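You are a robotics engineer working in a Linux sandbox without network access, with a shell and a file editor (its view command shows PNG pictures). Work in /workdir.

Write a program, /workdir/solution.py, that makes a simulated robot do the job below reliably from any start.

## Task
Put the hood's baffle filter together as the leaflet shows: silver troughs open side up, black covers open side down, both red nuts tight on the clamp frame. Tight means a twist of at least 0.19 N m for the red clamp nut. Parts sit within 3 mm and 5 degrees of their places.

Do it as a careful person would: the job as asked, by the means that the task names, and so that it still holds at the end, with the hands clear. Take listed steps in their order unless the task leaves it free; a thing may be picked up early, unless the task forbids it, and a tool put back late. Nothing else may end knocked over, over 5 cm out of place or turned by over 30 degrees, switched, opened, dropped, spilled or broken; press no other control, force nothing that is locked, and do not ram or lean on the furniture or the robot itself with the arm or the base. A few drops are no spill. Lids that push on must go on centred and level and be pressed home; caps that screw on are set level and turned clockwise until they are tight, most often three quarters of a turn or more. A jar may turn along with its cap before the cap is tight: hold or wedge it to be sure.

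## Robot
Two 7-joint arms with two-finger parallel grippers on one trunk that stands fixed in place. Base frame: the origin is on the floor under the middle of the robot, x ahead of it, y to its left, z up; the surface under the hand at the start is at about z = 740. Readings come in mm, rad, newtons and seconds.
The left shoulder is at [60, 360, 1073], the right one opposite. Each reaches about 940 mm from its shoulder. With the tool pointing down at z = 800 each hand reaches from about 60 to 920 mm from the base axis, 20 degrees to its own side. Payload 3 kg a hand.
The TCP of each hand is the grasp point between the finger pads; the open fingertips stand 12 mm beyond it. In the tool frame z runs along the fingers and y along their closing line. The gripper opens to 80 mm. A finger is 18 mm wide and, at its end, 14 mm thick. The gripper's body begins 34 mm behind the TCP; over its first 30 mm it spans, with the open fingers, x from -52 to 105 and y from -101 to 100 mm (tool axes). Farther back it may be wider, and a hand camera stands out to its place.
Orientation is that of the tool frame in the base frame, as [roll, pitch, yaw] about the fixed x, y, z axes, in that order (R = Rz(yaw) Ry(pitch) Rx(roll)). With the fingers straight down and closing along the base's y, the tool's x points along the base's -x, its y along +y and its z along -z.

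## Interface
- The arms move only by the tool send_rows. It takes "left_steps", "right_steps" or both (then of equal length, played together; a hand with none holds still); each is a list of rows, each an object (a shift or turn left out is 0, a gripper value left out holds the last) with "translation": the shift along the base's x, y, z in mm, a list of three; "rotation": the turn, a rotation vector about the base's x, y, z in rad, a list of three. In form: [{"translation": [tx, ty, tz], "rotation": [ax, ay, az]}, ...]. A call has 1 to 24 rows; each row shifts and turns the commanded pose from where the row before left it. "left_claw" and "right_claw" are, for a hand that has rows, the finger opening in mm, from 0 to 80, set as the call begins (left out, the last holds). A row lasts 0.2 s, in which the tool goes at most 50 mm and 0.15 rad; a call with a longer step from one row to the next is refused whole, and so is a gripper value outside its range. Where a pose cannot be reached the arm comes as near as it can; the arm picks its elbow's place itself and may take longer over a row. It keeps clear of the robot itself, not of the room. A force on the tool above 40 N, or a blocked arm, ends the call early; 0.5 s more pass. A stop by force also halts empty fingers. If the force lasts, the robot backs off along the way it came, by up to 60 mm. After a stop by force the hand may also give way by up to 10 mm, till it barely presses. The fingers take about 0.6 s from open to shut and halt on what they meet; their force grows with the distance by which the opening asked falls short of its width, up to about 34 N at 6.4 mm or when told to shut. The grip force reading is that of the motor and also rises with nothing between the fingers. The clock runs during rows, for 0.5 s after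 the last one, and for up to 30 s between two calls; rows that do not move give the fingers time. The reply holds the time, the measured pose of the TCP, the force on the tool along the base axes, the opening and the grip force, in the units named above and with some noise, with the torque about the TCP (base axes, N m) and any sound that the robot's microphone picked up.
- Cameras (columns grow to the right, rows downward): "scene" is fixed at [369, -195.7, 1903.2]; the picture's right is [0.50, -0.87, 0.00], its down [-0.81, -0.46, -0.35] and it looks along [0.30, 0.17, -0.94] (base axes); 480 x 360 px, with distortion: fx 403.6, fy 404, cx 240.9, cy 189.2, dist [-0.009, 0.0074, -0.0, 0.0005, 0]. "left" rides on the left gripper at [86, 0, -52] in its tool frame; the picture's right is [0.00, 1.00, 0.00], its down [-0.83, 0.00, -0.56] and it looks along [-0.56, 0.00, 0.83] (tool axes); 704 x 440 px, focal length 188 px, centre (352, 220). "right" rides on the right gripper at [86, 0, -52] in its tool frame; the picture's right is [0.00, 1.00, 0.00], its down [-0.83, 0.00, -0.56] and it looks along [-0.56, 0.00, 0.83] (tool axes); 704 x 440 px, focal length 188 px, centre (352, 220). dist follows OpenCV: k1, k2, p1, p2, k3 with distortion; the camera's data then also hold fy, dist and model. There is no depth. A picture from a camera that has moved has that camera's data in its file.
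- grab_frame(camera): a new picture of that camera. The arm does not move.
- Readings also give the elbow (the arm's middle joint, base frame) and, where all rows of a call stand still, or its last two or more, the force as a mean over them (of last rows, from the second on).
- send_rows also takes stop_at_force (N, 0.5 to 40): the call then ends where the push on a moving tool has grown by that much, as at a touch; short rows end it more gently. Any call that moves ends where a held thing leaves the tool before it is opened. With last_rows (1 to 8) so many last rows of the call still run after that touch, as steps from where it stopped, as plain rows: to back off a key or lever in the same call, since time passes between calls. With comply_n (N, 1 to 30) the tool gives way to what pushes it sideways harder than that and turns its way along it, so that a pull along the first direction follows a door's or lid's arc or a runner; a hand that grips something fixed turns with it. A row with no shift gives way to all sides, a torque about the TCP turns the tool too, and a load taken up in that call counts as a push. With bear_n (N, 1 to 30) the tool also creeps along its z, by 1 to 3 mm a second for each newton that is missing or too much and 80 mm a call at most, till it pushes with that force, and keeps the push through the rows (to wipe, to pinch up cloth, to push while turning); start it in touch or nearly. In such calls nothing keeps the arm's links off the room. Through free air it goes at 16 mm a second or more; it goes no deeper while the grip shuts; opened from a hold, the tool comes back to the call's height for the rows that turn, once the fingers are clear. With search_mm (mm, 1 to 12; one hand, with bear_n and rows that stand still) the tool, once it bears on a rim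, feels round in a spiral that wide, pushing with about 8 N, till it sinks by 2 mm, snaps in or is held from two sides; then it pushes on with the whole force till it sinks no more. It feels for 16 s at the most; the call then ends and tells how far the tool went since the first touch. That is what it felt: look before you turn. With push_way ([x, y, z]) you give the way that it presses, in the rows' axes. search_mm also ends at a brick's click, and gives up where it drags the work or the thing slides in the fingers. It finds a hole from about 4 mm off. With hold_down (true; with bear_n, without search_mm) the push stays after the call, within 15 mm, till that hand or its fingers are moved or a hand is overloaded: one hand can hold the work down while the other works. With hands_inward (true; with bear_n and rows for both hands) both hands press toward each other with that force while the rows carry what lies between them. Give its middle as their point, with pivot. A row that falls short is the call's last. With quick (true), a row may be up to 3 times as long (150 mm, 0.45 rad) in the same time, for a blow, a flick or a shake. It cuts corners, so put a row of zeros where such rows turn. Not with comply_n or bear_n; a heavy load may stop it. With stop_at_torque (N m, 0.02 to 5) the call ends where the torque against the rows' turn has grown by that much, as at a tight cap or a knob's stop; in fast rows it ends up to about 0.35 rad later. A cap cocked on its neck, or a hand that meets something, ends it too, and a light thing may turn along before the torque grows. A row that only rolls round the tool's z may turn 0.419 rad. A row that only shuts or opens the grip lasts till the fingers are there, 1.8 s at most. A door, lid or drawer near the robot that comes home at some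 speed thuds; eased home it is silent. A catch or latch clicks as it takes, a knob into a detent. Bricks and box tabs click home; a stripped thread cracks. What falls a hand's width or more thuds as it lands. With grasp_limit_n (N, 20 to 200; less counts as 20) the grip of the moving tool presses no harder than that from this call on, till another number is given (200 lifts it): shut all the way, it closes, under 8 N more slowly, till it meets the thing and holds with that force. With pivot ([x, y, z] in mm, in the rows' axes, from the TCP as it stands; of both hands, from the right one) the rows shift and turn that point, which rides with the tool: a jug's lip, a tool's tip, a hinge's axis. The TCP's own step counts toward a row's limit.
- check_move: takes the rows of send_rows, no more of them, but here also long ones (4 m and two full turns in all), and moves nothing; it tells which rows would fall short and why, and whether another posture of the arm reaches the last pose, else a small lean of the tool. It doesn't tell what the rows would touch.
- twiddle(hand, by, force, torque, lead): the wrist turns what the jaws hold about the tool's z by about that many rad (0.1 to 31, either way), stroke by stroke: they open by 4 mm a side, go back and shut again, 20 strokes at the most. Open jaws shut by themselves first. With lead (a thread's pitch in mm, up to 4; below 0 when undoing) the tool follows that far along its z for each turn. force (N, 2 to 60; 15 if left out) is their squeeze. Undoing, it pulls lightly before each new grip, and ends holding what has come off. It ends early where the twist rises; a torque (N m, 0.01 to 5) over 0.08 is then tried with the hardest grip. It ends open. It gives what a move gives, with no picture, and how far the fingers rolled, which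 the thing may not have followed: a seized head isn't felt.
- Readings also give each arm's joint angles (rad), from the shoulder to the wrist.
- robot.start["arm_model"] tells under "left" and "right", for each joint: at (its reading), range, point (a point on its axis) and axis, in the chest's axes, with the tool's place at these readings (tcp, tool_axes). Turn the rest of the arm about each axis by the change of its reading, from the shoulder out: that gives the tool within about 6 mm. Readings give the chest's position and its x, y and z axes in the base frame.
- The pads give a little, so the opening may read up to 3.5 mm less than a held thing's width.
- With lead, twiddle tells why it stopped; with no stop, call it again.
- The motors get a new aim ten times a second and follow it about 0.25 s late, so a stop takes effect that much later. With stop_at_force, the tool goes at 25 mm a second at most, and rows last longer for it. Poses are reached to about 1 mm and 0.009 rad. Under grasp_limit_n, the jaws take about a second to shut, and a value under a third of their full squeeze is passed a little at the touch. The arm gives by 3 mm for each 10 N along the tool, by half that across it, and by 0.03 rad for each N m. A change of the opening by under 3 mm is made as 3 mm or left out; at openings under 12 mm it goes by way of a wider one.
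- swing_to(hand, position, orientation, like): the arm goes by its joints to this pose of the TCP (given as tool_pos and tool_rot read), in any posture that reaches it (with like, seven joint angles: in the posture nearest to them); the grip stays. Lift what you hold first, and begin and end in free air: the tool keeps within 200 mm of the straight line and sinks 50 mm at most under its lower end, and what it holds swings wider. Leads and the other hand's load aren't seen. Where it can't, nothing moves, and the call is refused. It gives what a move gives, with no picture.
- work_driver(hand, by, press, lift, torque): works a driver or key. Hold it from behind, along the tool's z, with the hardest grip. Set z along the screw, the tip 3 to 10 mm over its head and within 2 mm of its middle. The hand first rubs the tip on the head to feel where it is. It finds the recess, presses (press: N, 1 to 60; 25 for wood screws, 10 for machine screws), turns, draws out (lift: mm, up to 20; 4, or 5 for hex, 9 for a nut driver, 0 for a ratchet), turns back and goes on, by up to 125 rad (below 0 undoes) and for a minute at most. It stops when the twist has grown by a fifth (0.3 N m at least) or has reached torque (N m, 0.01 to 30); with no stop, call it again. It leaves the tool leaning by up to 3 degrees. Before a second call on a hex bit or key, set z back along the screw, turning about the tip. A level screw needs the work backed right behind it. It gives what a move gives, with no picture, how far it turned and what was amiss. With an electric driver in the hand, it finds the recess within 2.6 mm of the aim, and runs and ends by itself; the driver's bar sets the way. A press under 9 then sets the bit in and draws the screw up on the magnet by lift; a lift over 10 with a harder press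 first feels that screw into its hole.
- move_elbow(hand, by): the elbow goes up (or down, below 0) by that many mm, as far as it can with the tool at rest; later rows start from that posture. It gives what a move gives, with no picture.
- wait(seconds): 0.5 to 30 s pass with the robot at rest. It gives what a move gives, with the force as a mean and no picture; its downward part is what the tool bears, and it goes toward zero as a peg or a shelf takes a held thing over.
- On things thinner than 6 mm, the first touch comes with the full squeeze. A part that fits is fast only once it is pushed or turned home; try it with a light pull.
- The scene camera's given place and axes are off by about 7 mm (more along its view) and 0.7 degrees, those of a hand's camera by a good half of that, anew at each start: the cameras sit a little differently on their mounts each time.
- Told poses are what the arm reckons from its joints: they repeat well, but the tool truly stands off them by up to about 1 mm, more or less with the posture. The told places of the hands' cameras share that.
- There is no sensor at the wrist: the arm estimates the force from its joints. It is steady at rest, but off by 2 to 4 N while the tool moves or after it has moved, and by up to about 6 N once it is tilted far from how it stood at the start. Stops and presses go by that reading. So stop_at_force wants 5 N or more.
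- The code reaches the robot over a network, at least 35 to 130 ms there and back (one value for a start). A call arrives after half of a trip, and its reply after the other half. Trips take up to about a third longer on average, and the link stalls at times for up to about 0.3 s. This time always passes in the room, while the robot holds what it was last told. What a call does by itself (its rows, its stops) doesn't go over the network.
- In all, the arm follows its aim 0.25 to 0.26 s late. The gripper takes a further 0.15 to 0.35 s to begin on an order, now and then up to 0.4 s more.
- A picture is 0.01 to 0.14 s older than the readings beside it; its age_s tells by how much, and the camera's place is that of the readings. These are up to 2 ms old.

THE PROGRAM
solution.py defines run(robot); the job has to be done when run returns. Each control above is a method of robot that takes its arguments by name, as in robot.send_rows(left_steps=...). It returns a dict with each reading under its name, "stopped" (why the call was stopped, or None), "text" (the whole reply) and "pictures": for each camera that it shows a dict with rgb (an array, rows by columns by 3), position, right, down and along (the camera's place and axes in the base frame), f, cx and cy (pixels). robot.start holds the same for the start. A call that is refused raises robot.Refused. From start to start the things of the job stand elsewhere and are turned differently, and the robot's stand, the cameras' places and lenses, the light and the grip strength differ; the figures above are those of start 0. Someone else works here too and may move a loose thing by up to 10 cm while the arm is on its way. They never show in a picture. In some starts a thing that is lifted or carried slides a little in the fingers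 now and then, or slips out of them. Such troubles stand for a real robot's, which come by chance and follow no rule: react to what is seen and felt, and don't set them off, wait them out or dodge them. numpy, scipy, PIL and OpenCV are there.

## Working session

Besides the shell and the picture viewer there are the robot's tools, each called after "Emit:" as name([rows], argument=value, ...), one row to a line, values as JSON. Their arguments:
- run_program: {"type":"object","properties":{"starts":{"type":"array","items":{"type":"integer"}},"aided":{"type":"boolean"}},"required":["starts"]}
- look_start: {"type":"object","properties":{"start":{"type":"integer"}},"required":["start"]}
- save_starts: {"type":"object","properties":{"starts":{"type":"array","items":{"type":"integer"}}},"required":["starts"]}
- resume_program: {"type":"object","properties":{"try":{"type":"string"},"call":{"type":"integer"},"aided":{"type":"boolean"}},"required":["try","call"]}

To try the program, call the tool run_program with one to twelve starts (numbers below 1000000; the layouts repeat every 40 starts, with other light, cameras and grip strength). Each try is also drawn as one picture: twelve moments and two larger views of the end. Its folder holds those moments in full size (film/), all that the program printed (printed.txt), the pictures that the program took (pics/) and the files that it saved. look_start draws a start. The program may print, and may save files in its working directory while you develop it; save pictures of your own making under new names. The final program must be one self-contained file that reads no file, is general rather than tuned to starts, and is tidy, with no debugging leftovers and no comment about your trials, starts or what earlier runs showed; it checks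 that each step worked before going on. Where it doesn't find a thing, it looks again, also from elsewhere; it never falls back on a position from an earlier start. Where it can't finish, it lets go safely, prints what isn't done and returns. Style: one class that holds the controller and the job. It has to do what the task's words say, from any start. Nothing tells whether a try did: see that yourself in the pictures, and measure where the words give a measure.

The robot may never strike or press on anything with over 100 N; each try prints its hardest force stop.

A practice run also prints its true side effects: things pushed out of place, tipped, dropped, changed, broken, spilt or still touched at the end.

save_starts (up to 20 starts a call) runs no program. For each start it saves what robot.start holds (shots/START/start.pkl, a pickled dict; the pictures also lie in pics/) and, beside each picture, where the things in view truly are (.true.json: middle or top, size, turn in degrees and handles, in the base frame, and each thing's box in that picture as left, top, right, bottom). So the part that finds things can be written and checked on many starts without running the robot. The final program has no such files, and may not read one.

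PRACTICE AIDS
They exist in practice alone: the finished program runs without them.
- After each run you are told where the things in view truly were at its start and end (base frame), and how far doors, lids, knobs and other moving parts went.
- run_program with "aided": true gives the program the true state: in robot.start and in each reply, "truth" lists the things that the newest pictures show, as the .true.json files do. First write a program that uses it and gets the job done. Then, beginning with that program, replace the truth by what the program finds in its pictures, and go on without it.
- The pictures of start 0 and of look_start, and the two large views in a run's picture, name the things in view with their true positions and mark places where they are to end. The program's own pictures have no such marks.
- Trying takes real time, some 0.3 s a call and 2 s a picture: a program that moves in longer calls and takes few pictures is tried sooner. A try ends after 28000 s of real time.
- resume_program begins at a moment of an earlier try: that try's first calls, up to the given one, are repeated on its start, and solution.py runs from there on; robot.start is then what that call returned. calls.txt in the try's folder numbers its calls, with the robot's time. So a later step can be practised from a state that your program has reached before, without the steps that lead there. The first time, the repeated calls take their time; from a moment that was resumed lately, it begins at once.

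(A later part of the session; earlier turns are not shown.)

```bash
cd /workdir; ls; wc -l core.py dev_tail.py; cat build.sh; cat dev_tail.py
```

```text
a.py
b.py
base.py
base2.py
build.sh
cal.pkl
core.py
core_022.py
core_024.py
core_026.py
core_033.py
dbg.py
dev_tail.py
e1.py
ed.py
fc.py
inframe.py
lg.py
m1.py
m2.py
meas.py
nl.py
nn.sh
off.py
ortho.py
ov.py
pics
plantest.py
pt.sh
pt_a.txt
pt_b.txt
rooms.pkl
rooms.py
runs
seg.py
shots
solution.py
st.py
start0
summ.py
t1.py
t2.py
t3.py
t3.sh
t4.py
t5.py
t6.py
t7.py
t7.sh
t8.py
t9.py
ta.txt
tb.txt
topv.py
tr.py
tw.py
v
vis.py
vt.py
x1.py
 1553 core.py
  111 dev_tail.py
 1664 total
#!/bin/bash
# build.sh [state.pkl]   env: DROP (dict), MAXDROP, LIMIT
cd /workdir; (cat core.py; echo "LIMIT_=${LIMIT:-6}"; echo "DROP=${DROP:-dict()}"; echo "MAXDROP=${MAXDROP:-6}"; echo "RELOC=${RELOC:-0}"; cat dev_tail.py) > solution.py
python - "$1" <<'P' >> solution.py
import sys
print('RESUME =',repr(open(sys.argv[1],'rb').read()) if sys.argv[1] else None)
P
python -c "import solution" && echo built


# ======================= development wrapper =======================
import pickle, time, functools, traceback
KIND={'filter frame':'frame','silver trough':'trough','black cover':'cover','clamp frame':'clamp','red clamp nut':'nut'}
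def txt(T):
    e=np.degrees(Rotation.from_matrix(T[:3,:3]).as_euler('xyz')); return '(%.1f %.1f %.1f|y%.1f p%.1f r%.1f)'%(*T[:3,3],e[2],e[1],e[0])
LIMIT=LIMIT_
class Dev(Job):
    def __init__(s,robot):
        s.f=open('log.txt','w'); s.depth=0; s.n=0; s.npic=0; s.meta=[]; s.ev=[]; s.maxel=0; s.quiet=0; s.drops=0
        Job.__init__(s,robot)
    def log(s,*a):
        if not s.quiet: print('  '*s.depth+' '.join(map(str,a)),file=s.f,flush=True)
    def call(s,control,**a):
        s.n+=1; s.state.pop('truth',None) if control=='grab_frame' else None
        try: st=Job.call(s,control,**a)
        except s.robot.Refused as e: s.log('#%d REFUSED'%s.n,control,e); raise
        S=s.state; s.maxel=max(s.maxel,S['left_elbow'][1])
        notes=[l for l in S['text'].split('\n') if l and not l.startswith(('stops so far','left_','right_','chest','clock','right joints','left joints','truth'))]
        if control!='grab_frame':
            hs=[h for h in SIDE if h+'_steps' in a or a.get('hand')==h]
            opt={k:v for k,v in a.items() if not k.endswith('_steps') and k not in('position','orientation','like','hand','push_way')}
            for h in hs:
                s.log('#%d t%.0f %s %s%s %s'%(s.n,S['clock'],control[:5],h[0],len(a.get(h+'_steps',[])),txt(s.tool(h)@DOWN)),'e',(s.tool(h)-s.aim[h])[:3,3].round(1),'o',S[h+'_opening'],'N%.0f'%S[h+'_grip_force'],'F',S[h+'_contact_force'],'tz',S[h+'_wrist_torque'][2],'q3 %.2f q7 %.2f ey %d'%(S[h+'_joint angles'][2],S[h+'_joint angles'][6],S[h+'_elbow'][1]),opt or '')
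            for l in notes: s.log('     >>',l[:260])
            for l in notes:
                for key in ('leant','out of reach','thud','other arm','limit at 40','leaves','left the'):
                    if key in l: s.ev.append('%s#%d'%(key.replace(' ','_'),s.n))
        return st
    def glide(s,goals,step=45,claw=None,**o):
        h=s.held
        if h and not h.lost and s.holding():
            if not hasattr(h,'drop'):
                s.rng=getattr(s,'rng',None) or np.random.default_rng(int(s.state['clock']*1000)%99991)
                h.drop=s.rng.choice([1,1,1,1,2,3]) if s.rng.random()<DROP.get(h.part.kind,0) and s.drops<MAXDROP else -1
            if h.drop==0:
                s.drops+=1; s.ev.append('inject#%d'%s.n); s.log('INJECT')
                a,d=s.course(h.hand,s.aim[h.hand],goals[h.hand]); f=s.rng.uniform(.3,1)
                Job.glide(s,{h.hand:pose(*(a+f*d))@DOWN},step)
                h.part.T=s.tool(h.hand)@h.T; h.lost=True
                Job.follow(s,{h.hand:[s.aim[h.hand]]*2},HOLDS[h.part.kind].wide+8); Job.follow(s,{h.hand:[raised(s.aim[h.hand],20)]*3})
                Job.follow(s,{h.hand:[s.aim[h.hand]]},0); return 'slip'
            h.drop-=1
        return Job.glide(s,goals,step,claw,**o)
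    def look(s,hand):
        v=Job.look(s,hand); p=s.state['pictures'][hand]; v.n=s.n
        cv2.imwrite('p%04d.png'%s.n,p['rgb'][...,::-1])
        s.meta.append(dict(n=s.n,hand=hand,pic={k:x for k,x in p.items() if k!='rgb'},tool=v.tool,opening=s.opening(hand),mount=s.mount[hand].copy(),truth=s.state.get('truth'),
            parts=[(q.kind,q.T.copy(),q.seat) for q in [s.frame,*s.parts] if q],held=s.held and (s.held.part.kind,s.held.T.copy())))
        return v
    def true(s,kind,T):
        c=carry(T,np.array([[0,0,SHAPES[kind].size[2]/2]]))[0]
        L=[t for t in s.state.get('truth') or [] if KIND.get(t['name'])==kind]
        if not L: return ''
        t=min(L,key=lambda t:np.linalg.norm(c-t['centre']))
        if t.get('tilt',0)>30: t={**t,'centre':[*t['centre'][:2],np.mean(t['foot_top_z'])]}
        return 'TRUE d%s yaw %.1f tilt %s'%((c-t['centre']).round(1),np.degrees(wrap(heading(T)-np.radians(t['yaw']+90*(kind in('trough','cover'))),np.pi)),t.get('tilt'))
    def refine(s,views,kind,T,others,sigma,*a,**k):
        R,share=Job.refine(s,views,kind,T,others,sigma,*a,**k)
        s.share=share; s.log('fit p%d'%views[-1].n,kind,txt(R),'share %.2f'%share,s.true(kind,R)); return R,share
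    def find_fallen(s,views,part):
        s.quiet=1; ok=Job.find_fallen(s,views,part); s.quiet=0
        s.log('FALLEN p%d'%views[-1].n,part.kind,ok,txt(part.T),s.true(part.kind,part.T)); return ok
    def find_nut(s,views,part):
        s.quiet=1; ok=Job.find_nut(s,views,part); s.quiet=0
        s.log('FALLEN p%d'%views[-1].n,part.kind,ok,txt(part.T),'axis %.0f'%np.degrees(np.arccos(min(1,part.T[2,2]))),s.true(part.kind,part.T)); return ok
    def find_held(s,view,first=False):
        s.quiet=1; H=s.held.T; ok=Job.find_held(s,view,first); s.quiet=0; p=s.held.part
        s.log('fit p%d held'%view.n,p.kind,txt(p.T),'share %.2f'%s.share,'ch %.1f'%s.gap(p.kind,H,s.held.T),s.true(p.kind,p.T)); return ok
    def rise(s,hand):
        import sys
        f=sys._getframe(1)
        if f.f_code.co_name=='press_home': s.log('TOUCH',f.f_locals['part'].kind,'%.1f'%f.f_locals['high'](),s.true(f.f_locals['part'].kind,f.f_locals['place']))
        return Job.rise(s,hand)
    def stroke(s,hand,test):
        g=s.state[hand+'_grip_force']; r=Job.stroke(s,hand,test); s.log('STROKE %d N%.0f tw %.2f'%(test,g,r)); return r
    def read_map(s,top):
        cv2.imwrite('map%04d.png'%s.n,(255*np.dstack([top.taken,np.clip(top.light/3+.5,0,1),top.red])[::-1,::-1]).astype(np.uint8))
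        Job.read_map(s,top)
        s.log('mat',[int(v) for v in vars(s.mat).values()],'leaflet',txt(s.leaflet))
        for p in [s.frame,*s.parts]: s.log(' ',p.kind,p.seat,txt(p.T))
    def fill(s,seat):
        pickle.dump({k:getattr(s,k) for k in('aim','mount','mat_green','mat','leaflet','frame','held','active','parts','tried','misses')},open('state%04d.pkl'%s.n,'wb'))
        if sum(e.startswith(('RECOVER','UNSEATED','leant','other_arm')) for e in s.ev)>=LIMIT: raise RuntimeError('dev limit')
        return Job.fill(s,seat)
def traced(name,mark=None):
    def f(s,*a,**k):
        d=[]
        for x in a:
            if hasattr(x,'grip'): d.append('%s %s grip%s at%s'%(x.hand,x.part.kind,txt(x.grip@DOWN),txt(x.part.T))+(' goal'+txt(x.goal) if hasattr(x,'goal') else '')+(' shift%s'%x.shift.round() if hasattr(x,'shift') else ''))
            elif isinstance(x,(int,str)): d.append(str(x))
        s.log('>',name,*d); s.depth+=1
        if mark: s.ev.append(mark+'#%d'%s.n)
        try: r=getattr(Job,name)(s,*a,**k)
        finally: s.depth-=1
        if isinstance(r,(bool,np.bool_)) and not r: s.log('<',name,'FAILED'); s.ev.append('no_'+name+'#%d'%s.n)
        if name=='locate' and a[1].seat is None: s.ev.append('UNSEATED#%d'%s.n); s.log('< UNSEATED')
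        return r
    setattr(Dev,name,f)
for n_,m_ in dict(calibrate=0,survey=0,pick=0,approach=0,set_in=0,locate=0,press_home=0,start_nut=0,drive=0,set_down='down',recover='RECOVER',shift_frame='shift',drag='drag',missed='missed').items(): traced(n_,m_)
def run(robot):
    j=Dev(robot)
    if RESUME:
        for k,v in pickle.loads(RESUME).items(): setattr(j,k,v)
        j.calibrate=lambda:None
        if RELOC: j.calibrate=lambda:[j.locate(j.active or 'left',p) for p in j.parts if p.seat is None and not j.on_mat(p)]
    try: j.run()
    except Exception: print(traceback.format_exc()[-500:])
    pickle.dump(j.meta,open('meta.pkl','wb')); j.f.close()
    print('t%d calls %d elbow %d'%(j.state['clock'],j.n,j.maxel),' '.join(j.ev)[:300])
```

```bash
cd /workdir; sed -n 1,520p core.py
```

```text
"""Puts the hood's baffle filter together: four troughs, three covers, the clamp frame and two nuts.

Lengths are in mm and poses are 4x4 matrices in the base frame. A part's own axes have their origin
in the middle of its underside, and x along its length.
"""
import itertools
from collections import Counter
from functools import lru_cache
from types import SimpleNamespace

import cv2
import numpy as np
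from scipy.optimize import least_squares
from scipy.spatial.transform import Rotation


def pose(x=0.0, y=0.0, z=0.0, yaw=0.0, pitch=0.0, roll=0.0):
    """The matrix of a place and turn; arrays give a stack of them."""
    x, y, z, yaw, pitch, roll = np.broadcast_arrays(x, y, z, yaw, pitch, roll)
    T = np.zeros(x.shape + (4, 4))
    angles = np.stack([roll, pitch, yaw], -1).reshape(-1, 3)
    T[..., :3, :3] = Rotation.from_euler('xyz', angles).as_matrix().reshape(x.shape + (3, 3))
    T[..., 3] = np.stack([x, y, z, np.ones(x.shape)], -1)
    return T


def unpack(T):
    """The six numbers that pose() takes."""
    return np.r_[T[:3, 3], Rotation.from_matrix(T[:3, :3]).as_euler('xyz')[::-1]]


def nudge(d):
    """A small step [x, y, z, about x, about y, about z] as a pose; turns count in mm at 100 mm."""
    return pose(d[0], d[1], d[2], d[5] / 100, d[4] / 100, d[3] / 100)


def inv(T):
    return np.linalg.inv(T)


def raised(T, by):
    return pose(z=by) @ T


def carry(T, points):
    """The points as a pose, or each of a stack of poses, places them."""
    return points @ np.swapaxes(T[..., :3, :3], -1, -2) + T[..., None, :3, 3]


def heading(T):
    return np.arctan2(T[1, 0], T[0, 0])


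def level(T, z):
    """The pose laid level at that height."""
    return pose(T[0, 3], T[1, 3], z, heading(T))


def wrap(angle, period=2 * np.pi):
    return (angle + period / 2) % period - period / 2


def mirrored(*boxes):
    """Boxes (x0, x1, y0, y1, z0, z1) with their mirror images in x and y, as pairs of corners."""
    found = {(*sorted((sx * b[0], sx * b[1])), *sorted((sy * b[2], sy * b[3])), b[4], b[5])
             for b in boxes for sx in (1, -1) for sy in (1, -1)}
    return np.array(sorted(found), float).reshape(-1, 3, 2).transpose(0, 2, 1)


def corners(box):
    return np.array(list(itertools.product(*box.T)))


def box_edges(boxes):
    return [(a, b) for box in boxes for a, b in itertools.combinations(corners(box), 2) if (a != b).sum() == 1]


def wire(boxes, spacing):
    """Points along the edges of the boxes."""
    return np.vstack([np.linspace(a, b, 2 + int(np.linalg.norm(b - a) / spacing)) for a, b in box_edges(boxes)])


def box_distance(boxes, points):
    """Each point's distance to the nearest box; below zero inside one."""
    out = np.maximum(boxes[:, 0] - points[:, None], points[:, None] - boxes[:, 1])
    return (np.linalg.norm(np.maximum(out, 0), axis=2) + np.minimum(out.max(2), 0)).min(1)


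def shape(boxes, edges=None, rings=()):
    """A solid made of boxes, with points along its sharp edges and the edges' directions there."""
    points, ways = [], []
    for a, b in box_edges(boxes) if edges is None else edges:
        length = np.linalg.norm(b - a)
        n, way = int(length / (1.5 if length < 41 else 3)), (b - a) / length
        line = a + np.outer(np.arange(n) + 0.5, b - a) / max(n, 1)
        if edges is None:
            beside = 0.1 * np.array([s for s in itertools.product((-1, 1), repeat=3) if s @ way > 0]) * (1 - way)
            line = line[(sum(1 * (box_distance(boxes, line + s) < 0) for s in beside) % 2 == 1) & (n > 2)]
        points += list(line)
        ways += [way] * len(line)
    for x, z, radius in rings:
        for a in np.linspace(0, 2 * np.pi, int(radius * 6), endpoint=False):
            points.append([x + radius * np.cos(a), radius * np.sin(a), z])
            ways.append([-np.sin(a), np.cos(a), 0])
    points, first = np.unique(np.round(points, 2), axis=0, return_index=True)
    size = boxes[:, 1].max(0)
    return SimpleNamespace(boxes=boxes, points=points, ways=np.array(ways)[first], size=size,
                           hull=mirrored((-size[0], size[0], -size[1], size[1], 0, size[2])))


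def finger_boxes(opening):
    o = opening / 2
    return mirrored((-9, 9, o, o + 14, -8, 12), (-10, 10, o + 2, o + 20, -18, -8), (-11, 11, o + 8, o + 26, -36, -18))


@lru_cache
def finger_points(opening):
    return wire(finger_boxes(opening), 2)


TABLE = 740.0
STUD = 111.0
TIGHT = 0.2
NUT_GRIP = 28
NUT_MIDDLE = np.array([[0, 0, 10.0]])
SHAPES = {
    'frame': shape(mirrored((102, 120, -100, 100, 0, 24.5), (-102, 102, 94, 100, 0, 24.5), (-102, 102, 64, 94, 0, 3.5),
                            (-16.2, 16.2, 81, 94, 0, 21.2), (37.8, 70.2, 81, 94, 0, 21.2),
                            (-6, 6, 66.5, 81, 0, 13), (48, 60, 66.5, 81, 0, 13), (109, 113, -2, 2, 24.5, 40))),
    'trough': shape(mirrored((-80, 80, -18, 18, 0, 1.5), (-80, 80, 18.5, 19.9, 2, 14)),
                    mirrored((-80, 80, 20, 20, 14, 14), (-80, 80, 18.5, 18.5, 14, 14), (-80, 80, 19.9, 19.9, 2, 2),
                             (80, 80, -17, 17, 1.5, 1.5), (80, 80, -17, 17, 0, 0), (80, 80, 20, 20, 3, 14))),
    'cover': shape(mirrored((-93, 93, -18, 18, 12.5, 14), (-93, 93, 18.5, 19.7, 0, 12)),
                   mirrored((-93, 93, 19.7, 19.7, 12.2, 12.2), (-93, 93, 19.8, 19.8, 0, 0),
                            (93, 93, -17, 17, 14, 14), (93, 93, 19.8, 19.8, 0, 11))),
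    'clamp': shape(mirrored((100, 120, -100, 100, 0.6, 3), (-100, 100, 82, 100, 0.6, 3), (-100, 100, -8, 8, 0.6, 3),
                            (-39, 39, -6, 6, 20, 31.5)), rings=[(-STUD, 3, 4), (STUD, 3, 4)]),
    'nut': shape(mirrored((-11.2, 11.2, -4, 4, 5, 15), (-4, 4, -11.2, 11.2, 5, 15), (-8.4, 8.4, -8.4, 8.4, 5, 15),
                          (-5.9, 5.9, -3.4, 3.4, 0, 5), (-3.4, 3.4, -5.9, 5.9, 0, 5)),
                 [], rings=[(0, 15, 12), (0, 15, 2.75), (0, 5, 12), (0, 0, 7), (0, 0, 2.75)]),
}
SHAPES['inside'] = shape(SHAPES['trough'].boxes,
                         mirrored((-80, 80, 19.5, 19.5, 14.1, 14.1), (-80, 80, 17.7, 17.7, 2, 2), (-80, 80, 19.9, 19.9, 2, 2),
                                  (80, 80, -17, 17, 1.5, 1.5), (80, 80, 20, 20, 3, 14)))

# The places in the frame's axes, in the leaflet's order, and how far aside of them there is room for the fingers.
SEATS = ([('trough', pose(x, 0, 4, np.pi / 2), side) for x, side in ((-81, -19), (-27, -19), (27, -19), (81, 19))]
         + [('cover', pose(x, 0, 11, np.pi / 2), 0) for x in (-54, 54, 0)]
         + [('clamp', pose(0, 0, 25), 0)] + [('nut', pose(x, 0, 28), 0) for x in (-STUD, STUD)])

# How each kind is held: the tool's turns, its shifts back and aside, how far the fingertips reach
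# below the top, and the openings to come with, to expect and to let go with. Hover and checks are
# heights of the part's underside over the table on its way in; drop is the most it may fall in its guides.
HALVES = (0, np.pi)
HOLDS = {
    'trough': SimpleNamespace(turns=HALVES, backs=(10, 25, 40), sides=(-19.25, 19.25), top=14, middle=3.3, depths=(9.5, 6.5),
                              wide=18, width=2.4, release=12, hover=28, checks=(18,), drop=9,
                              spots=list(itertools.product((0, -35, 35, -68, 68), (0, -7, 7), [1.5]))),
    'cover': SimpleNamespace(turns=HALVES, backs=(14, 28, 42), sides=(0,), top=14, middle=14.2, depths=(10, 6.5),
                             wide=54, width=39.5, release=47, hover=28, checks=(), drop=9,
                             spots=list(itertools.product((0, -40, 40, -78, 78), (0, -12, 12), [14]))),
    'clamp': SimpleNamespace(turns=HALVES, backs=(12, 22), sides=(0,), top=32, middle=32.4, depths=(14,),
                             wide=34, width=12, release=30, hover=44, checks=(36,), drop=2,
                             spots=list(itertools.product((0, -110, 110), (-91, 91), [3]))),
    'nut': SimpleNamespace(turns=np.arange(16) * np.pi / 8, backs=(0,), sides=(0,), top=15, depths=(12.5,),
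                           wide=37, width=25, release=37, hover=45, checks=(), drop=9, spots=[(0, 0, 15)]),
    'frame': SimpleNamespace(turns=(-np.pi / 2, np.pi / 2), backs=(35, 70, -35), sides=(-STUD, STUD), top=24.5, depths=(6, 3.9),
                             wide=32, width=19, release=32),
}

DOWN = np.diag([-1.0, 1.0, -1.0, 1.0])
SIDE = {'left': 1, 'right': -1}
SHOULDER = {hand: np.array([60.0, 360.0 * side, 1073.0]) for hand, side in SIDE.items()}
PARK = {'left': pose(540, 370, 1230) @ DOWN, 'right': pose(540, -450, 1230) @ DOWN}
GRIPPER = wire(mirrored((-52, 52, -101, 101, -110, -34), (-60, 60, -60, 60, -290, -110)), 25)
GRIPPER = np.vstack([GRIPPER, wire([np.array([[0, -30, -100], [108, 30, -34]])], 20)])
PALM = np.array([[-52, -101, -64], [17, 101, -34.5]])
LOOK_HEIGHT = 860.0
STRETCHED = 711.0

# How far a fit may move a pose, as for nudge().
FLAT = [5, 5, 0.01, 0.01, 0.01, 5]
FREE = [3, 3, 3, 10, 3, 3]

# The map of the table from above.
CELL = 3.0
MAP_X = np.arange(160.0, 1300.0, CELL)
MAP_Y = np.arange(-800.0, 900.0, CELL)


class Job:
    def __init__(self, robot):
        self.robot = robot
        self.state = dict(robot.start)
        self.aim = {hand: self.tool(hand) for hand in SIDE}
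        self.mount = {hand: np.eye(4) for hand in SIDE}
        self.mat_green = {}
        self.mat = self.leaflet = self.frame = self.held = self.active = None
        self.parts = []
        self.tried, self.misses = Counter(), 0
        self.dice = np.random.default_rng(0)

    # ------------------------------------------------------------------ the job

    def run(self):
        try:
            self.calibrate()
            self.assemble()
        except (RuntimeError, self.robot.Refused) as trouble:
            print('Stopped:', trouble)
        try:
            self.let_go()
            self.use(None)
        except (RuntimeError, self.robot.Refused) as trouble:
            print('Could not clear the hands:', trouble)
        missing = [kind for seat, (kind, *_) in enumerate(SEATS) if not self.seated(seat)]
        print('Not done: ' + ', '.join(missing) if missing else 'The baffle filter is together and both nuts are tight.')

    def assemble(self):
        """Fills the seats in the leaflet's order. Where it sees no way on, it looks again before it gives up."""
        doubts = 0
        for _ in range(70):
            seat = self.next_seat()
            if seat is None:
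                return
            try:
                self.fill(seat)
            except RuntimeError:
                doubts += 1
                if doubts > 4:
                    raise
                for part in self.loose(SEATS[seat][0]):
                    if not self.on_mat(part):
                        self.locate(self.active or 'right', part)
                self.survey()

    def seated(self, seat):
        return next((part for part in self.parts if part.seat == seat), None)

    def next_seat(self):
        return next((seat for seat in range(len(SEATS)) if not self.seated(seat)), None)

    @staticmethod
    def on_mat(part):
        return abs(part.T[2, 3] - TABLE) < 0.1

    @staticmethod
    def tipped(part):
        return part.kind == 'nut' and part.T[2, 2] < 0.87

    def loose(self, kind):
        return [part for part in self.parts if part.kind == kind and part.seat is None]

    def fill(self, seat):
        """Takes one step towards filling the seat: makes room, brings a part nearer, or sets one in."""
        kind = SEATS[seat][0]
        if not self.loose(kind):
            raise RuntimeError('cannot find the next ' + kind)
        plan = self.frame_plan(seat)
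        if plan:
            return self.shift_frame(plan)
        for part in self.loose(kind):
            if self.stud_under(part):
                return self.drive(part)
        parts = [part for part in self.loose(kind) if not self.on_mat(part)][:1] or self.loose(kind)
        plan = not self.tipped(parts[0]) and self.direct_plan(seat, parts)
        if plan:
            if self.pick(plan):
                self.set_in(plan, seat)
            return
        plan = self.righting_plan(parts[0]) if self.tipped(parts[0]) else self.relay_plan(seat, parts)
        if not plan:
            return self.drag(self.drag_plan(parts))
        if self.pick(plan):
            self.set_down(plan.goal)

    def calibrate(self):
        """Finds the things, and how each hand's camera sits on its mount."""
        self.survey()
        for hand in SIDE:
            for attempt in range(3):
                views = self.look_around(hand, self.frame.T, np.array([-1.3, 0, 1.3]) + 0.15 * attempt)
                frame, share = self.fit_mount(views, self.frame.T)
                if share > 0.5:
                    self.move_frame(frame)
                    break
                self.mount[hand] = np.eye(4)
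                self.survey()
            else:
                raise RuntimeError('cannot make out the frame with the %s camera' % hand)
        self.survey()

    def survey(self):
        """Looks over the whole mat from three poses of each hand, new ones each time, and notes what lies where."""
        self.use(None)
        views = []
        for x, y, yaw in ((680, 240, 1.2), (690, 330, -1.2), (450, 300, 0.0)) + self.dice.uniform(-1, 0, (3, 3)) * (20, 10, 0.1):
            self.glide({hand: pose(x, side * y, 1040, side * yaw) @ DOWN for hand, side in SIDE.items()}, claw=20)
            for hand in SIDE:
                self.unwind(hand)
                views.append(self.look(hand))
        self.glide(PARK)
        self.read_map(self.top_map(views))

    def look_around(self, hand, T, turns):
        """Views of a place with the hand turned by these angles from straight out."""
        self.use(hand)
        views = []
        for turn in turns:
            self.travel(hand, self.vantage(hand, T, turn), claw=80)
            views.append(self.look(hand))
        return views

    def pick(self, plan):
        """Grips the part and lifts it. False if it is not where it was or is not held."""
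        hand, part = plan.hand, plan.part
        if not self.take_hold(plan):
            return False
        self.misses = 0
        self.held = SimpleNamespace(hand=hand, part=part, T=inv(self.tool(hand) @ plan.skew) @ part.T, origin=part.T, lost=False)
        self.lift()
        if self.holding() and (self.tipped(part) or self.find_held(self.look(hand), first=True)):
            return True
        self.recover()
        return False

    def lift(self):
        """Raises the held part straight up to where it clears all others."""
        hand, part = self.held.hand, self.held.part
        lowest = carry(part.T, corners(SHAPES[part.kind].hull[0]))[:, 2].min()
        self.glide({hand: raised(self.aim[hand], max(0, self.tallest() + 12 - lowest))}, step=15)

    def take_hold(self, plan):
        """Shuts the fingers on the part where the plan says."""
        hand, hold = plan.hand, HOLDS[plan.part.kind]
        if not self.approach(plan, hold.wide):
            return False
        if self.lower(hand, plan.part.T @ plan.grip):
            self.grip(hand, 0)
            if abs(self.opening(hand) - hold.width) < 1.4 + 0.03 * hold.width:
                return True
            self.grip(hand, hold.wide)
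        self.rise(hand)
        self.missed(plan)
        return False

    def missed(self, plan):
        """Looks anew for a part that was not as expected: over the whole mat, and every other time from close by."""
        self.misses += 1
        if plan.part is self.frame or self.on_mat(plan.part) and self.misses % 2:
            self.survey()
        else:
            self.locate(plan.hand, plan.part)

    def approach(self, plan, opening):
        """Comes to just over the part, looking at it from high and from low. False if plans must change."""
        hand, part = plan.hand, plan.part
        self.use(hand)
        for height in (100, 36):
            before = part.T
            if height == 100:
                self.travel(hand, raised(part.T @ plan.grip, height), claw=opening)
            else:
                self.glide({hand: raised(part.T @ plan.grip, height)})
            if not self.find(self.look(hand), part):
                self.missed(plan)
                return False
            if self.gap(part.kind, before, part.T) > 9:
                return False
        self.tried[plan.key] += 1
        return self.settle(hand, raised(part.T @ plan.grip, 20), 0.8)

    def set_in(self, plan, seat):
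        """Brings the held part over its seat, lines it up by sight and lets it in."""
        hand, part, hold = plan.hand, plan.part, HOLDS[plan.part.kind]

        def wanted(height):
            return raised(self.frame.T @ plan.seat, height - plan.seat[2, 3]) @ inv(self.held.T)

        def off(height):
            return self.gap(part.kind, part.T, wanted(height) @ self.held.T, flat=True)

        def observe(span):
            view = self.look(hand)
            if self.holding():
                self.find_held(view)
            return self.holding() and self.find_frame([view], span)

        standoff = wanted(self.tallest() + 14 - TABLE) @ pose(30)
        self.travel(hand, standoff if self.can_go(hand, standoff) else standoff @ pose(-30))
        if not (self.holding() and observe(16)):
            return self.recover()
        for _ in range(3):
            last = self.release_height(part, self.frame.T @ plan.seat, inv(self.held.T))
            if last is None or not self.can_go(hand, wanted(last), spare=-8):
                break
            self.glide({hand: wanted(self.tallest() + 14 - TABLE)}, step=25)
            self.glide({hand: wanted(hold.hover)}, step=15)
            for _ in range(5):
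                if not (self.settle(hand, wanted(hold.hover), 0.45) and observe(3)):
                    return self.recover()
                if off(hold.hover) < 0.6:
                    break
            if part.kind == 'nut':
                return self.start_nut(seat)
            for height in (*hold.checks, last):
                gripped = self.held.T
                down = self.lower(hand, wanted(height))
                if not self.holding():
                    return self.recover()
                self.find_held(self.look(hand))
                if self.gap(part.kind, gripped, self.held.T) > 1.8 or not down:
                    break
            else:
                self.held = None
                self.grip(hand, hold.release)
                part.T = self.frame.T @ plan.seat
                return self.press_home(part, seat) or self.locate(hand, part)
            self.glide({hand: raised(self.aim[hand], TABLE + hold.hover + 8 - part.T[2, 3])}, step=8)
            if not observe(6):
                break
        self.recover()

    def press_home(self, part, seat):
        """Feels with the shut fingertips whether the part lies down in the seat, and rubs it in if it stands on an edge."""
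        place = self.frame.T @ SEATS[seat][1]
        place = place @ pose(yaw=np.pi * (place[:3, 0] @ part.T[:3, 0] < 0))
        start = pose(*part.T[:2, 3], place[2, 3] + HOLDS[part.kind].middle + 12, heading(place))
        ways = [(hand, start @ pose(yaw=turn) @ pose(-20) @ DOWN) for hand in SIDE for turn in HALVES]
        hand, T = min(ways, key=lambda way: (not self.can_go(*way, reach=STRETCHED), way[0] != self.active,
                                             -way[1][:3, 0] @ self.aim[way[0]][:3, 0]))

        def high():
            return self.tool(hand)[2, 3] - T[2, 3]

        self.use(hand)
        self.travel(hand, raised(T, 50), claw=0)
        self.glide({hand: raised(T, 28)})
        if self.settle(hand, raised(T, 28), 1.2):
            if self.lower(hand, raised(T, 13)):
                self.lower(hand, raised(T, 2), step=2)
                self.bear(hand, 6, rows=4)
            for shift in ((place - part.T)[:2, 3], *np.outer((3, -6, 3), place[:2, 1])):
                if 2.3 < high() < 15:
                    self.bear(hand, 6, rows=4, shift=shift / 4)
        part.seat = seat if abs(high()) < 2.3 else None
        self.rise(hand)
        if part.seat is not None:
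            part.T = place
        return part.seat is not None

    def locate(self, hand, part, may_press=True):
        """Finds where a part that was lost or let go has come to rest."""
        for _ in range(2):
            before = part.T
            views = self.look_around(hand, before, (-1.5, -0.8, 0, 0.8, 1.5))
            self.find_frame(views, 16)
            found = self.find_nut(views, part) if part.kind == 'nut' else self.find_fallen(views, part)
            if self.on_mat(part) or np.linalg.norm((part.T - before)[:2, 3]) < 35:
                break
        if found:
            seat = self.seat_near(part)
            if may_press and seat is not None:
                if not self.press_home(part, seat):
                    self.locate(hand, part, may_press=False)
            elif not self.on_mat(part) and self.stud_under(part) is None:
                self.survey()
            return
        count = len(self.parts)
        self.parts = [other for other in self.parts if other is not part]
        self.survey()
        if len(self.parts) < count:
            self.parts.append(part)
            for seat, (kind, place, _) in enumerate(SEATS):
                part.T = self.frame.T @ place
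                if may_press and kind == part.kind != 'nut' and not self.seated(seat) and self.press_home(part, seat):
                    return
            part.T = self.frame.T @ pose(*self.dice.uniform(-70, 70, 2), 25, self.dice.uniform(0, np.pi))

    def start_nut(self, seat):
        """Sets the held nut on its stud, gives it the first turn and goes on to drive it."""
        hand, nut = self.held.hand, self.held.part

        def sunk():
            return nut.T[2, 3] < TABLE + 37.5

        self.lower(hand, raised(self.frame.T @ SEATS[seat][1], 8) @ inv(self.held.T))
        if self.holding():
            self.bear(hand, 5, rows=5)
        if self.holding() and not sunk():
            self.bear(hand, 5, search_mm=4)
        if not (self.holding() and sunk() and nut.T[2, 3] > TABLE + 31):
            return self.recover()
        self.roll(hand, self.roll_room(hand, 1), bear_n=5)
        self.held = None
        nut.T = raised(self.frame.T @ SEATS[seat][1], 5)
        self.drive(nut, hand)

    def stud_under(self, part):
        """The open seat on whose stud this nut sits, or None."""
        for seat, (kind, place, _) in enumerate(SEATS):
            T = inv(self.frame.T @ place) @ part.T
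            if kind == part.kind == 'nut' and not self.seated(seat) and np.hypot(*T[:2, 3]) < 6 and -3 < T[2, 3] < 11 and T[2, 2] > 0.98:
                return seat
        return None

    def drive(self, nut, hand=None):
        """Turns a nut on its stud clockwise, stroke by stroke, until it is tight. The hand, if given, is at the nut."""
        seat, hold = self.stud_under(nut), HOLDS['nut']
        if not hand:
            hand = min(self.seat_hands(seat, self.frame.T), key=lambda hand: hand != self.active)
            self.use(hand)
            self.travel(hand, self.over(hand, nut.T, LOOK_HEIGHT), claw=hold.release)
            self.glide({hand: self.over(hand, nut.T, TABLE + 70)})
        self.grip(hand, hold.release)
        axis, firm = self.tool(hand), 0
        for _ in range(26):
            if not self.find_on_stud(self.look(hand), nut, seat):
                break
            down = nut.T[2, 3] < TABLE + 30.2
```

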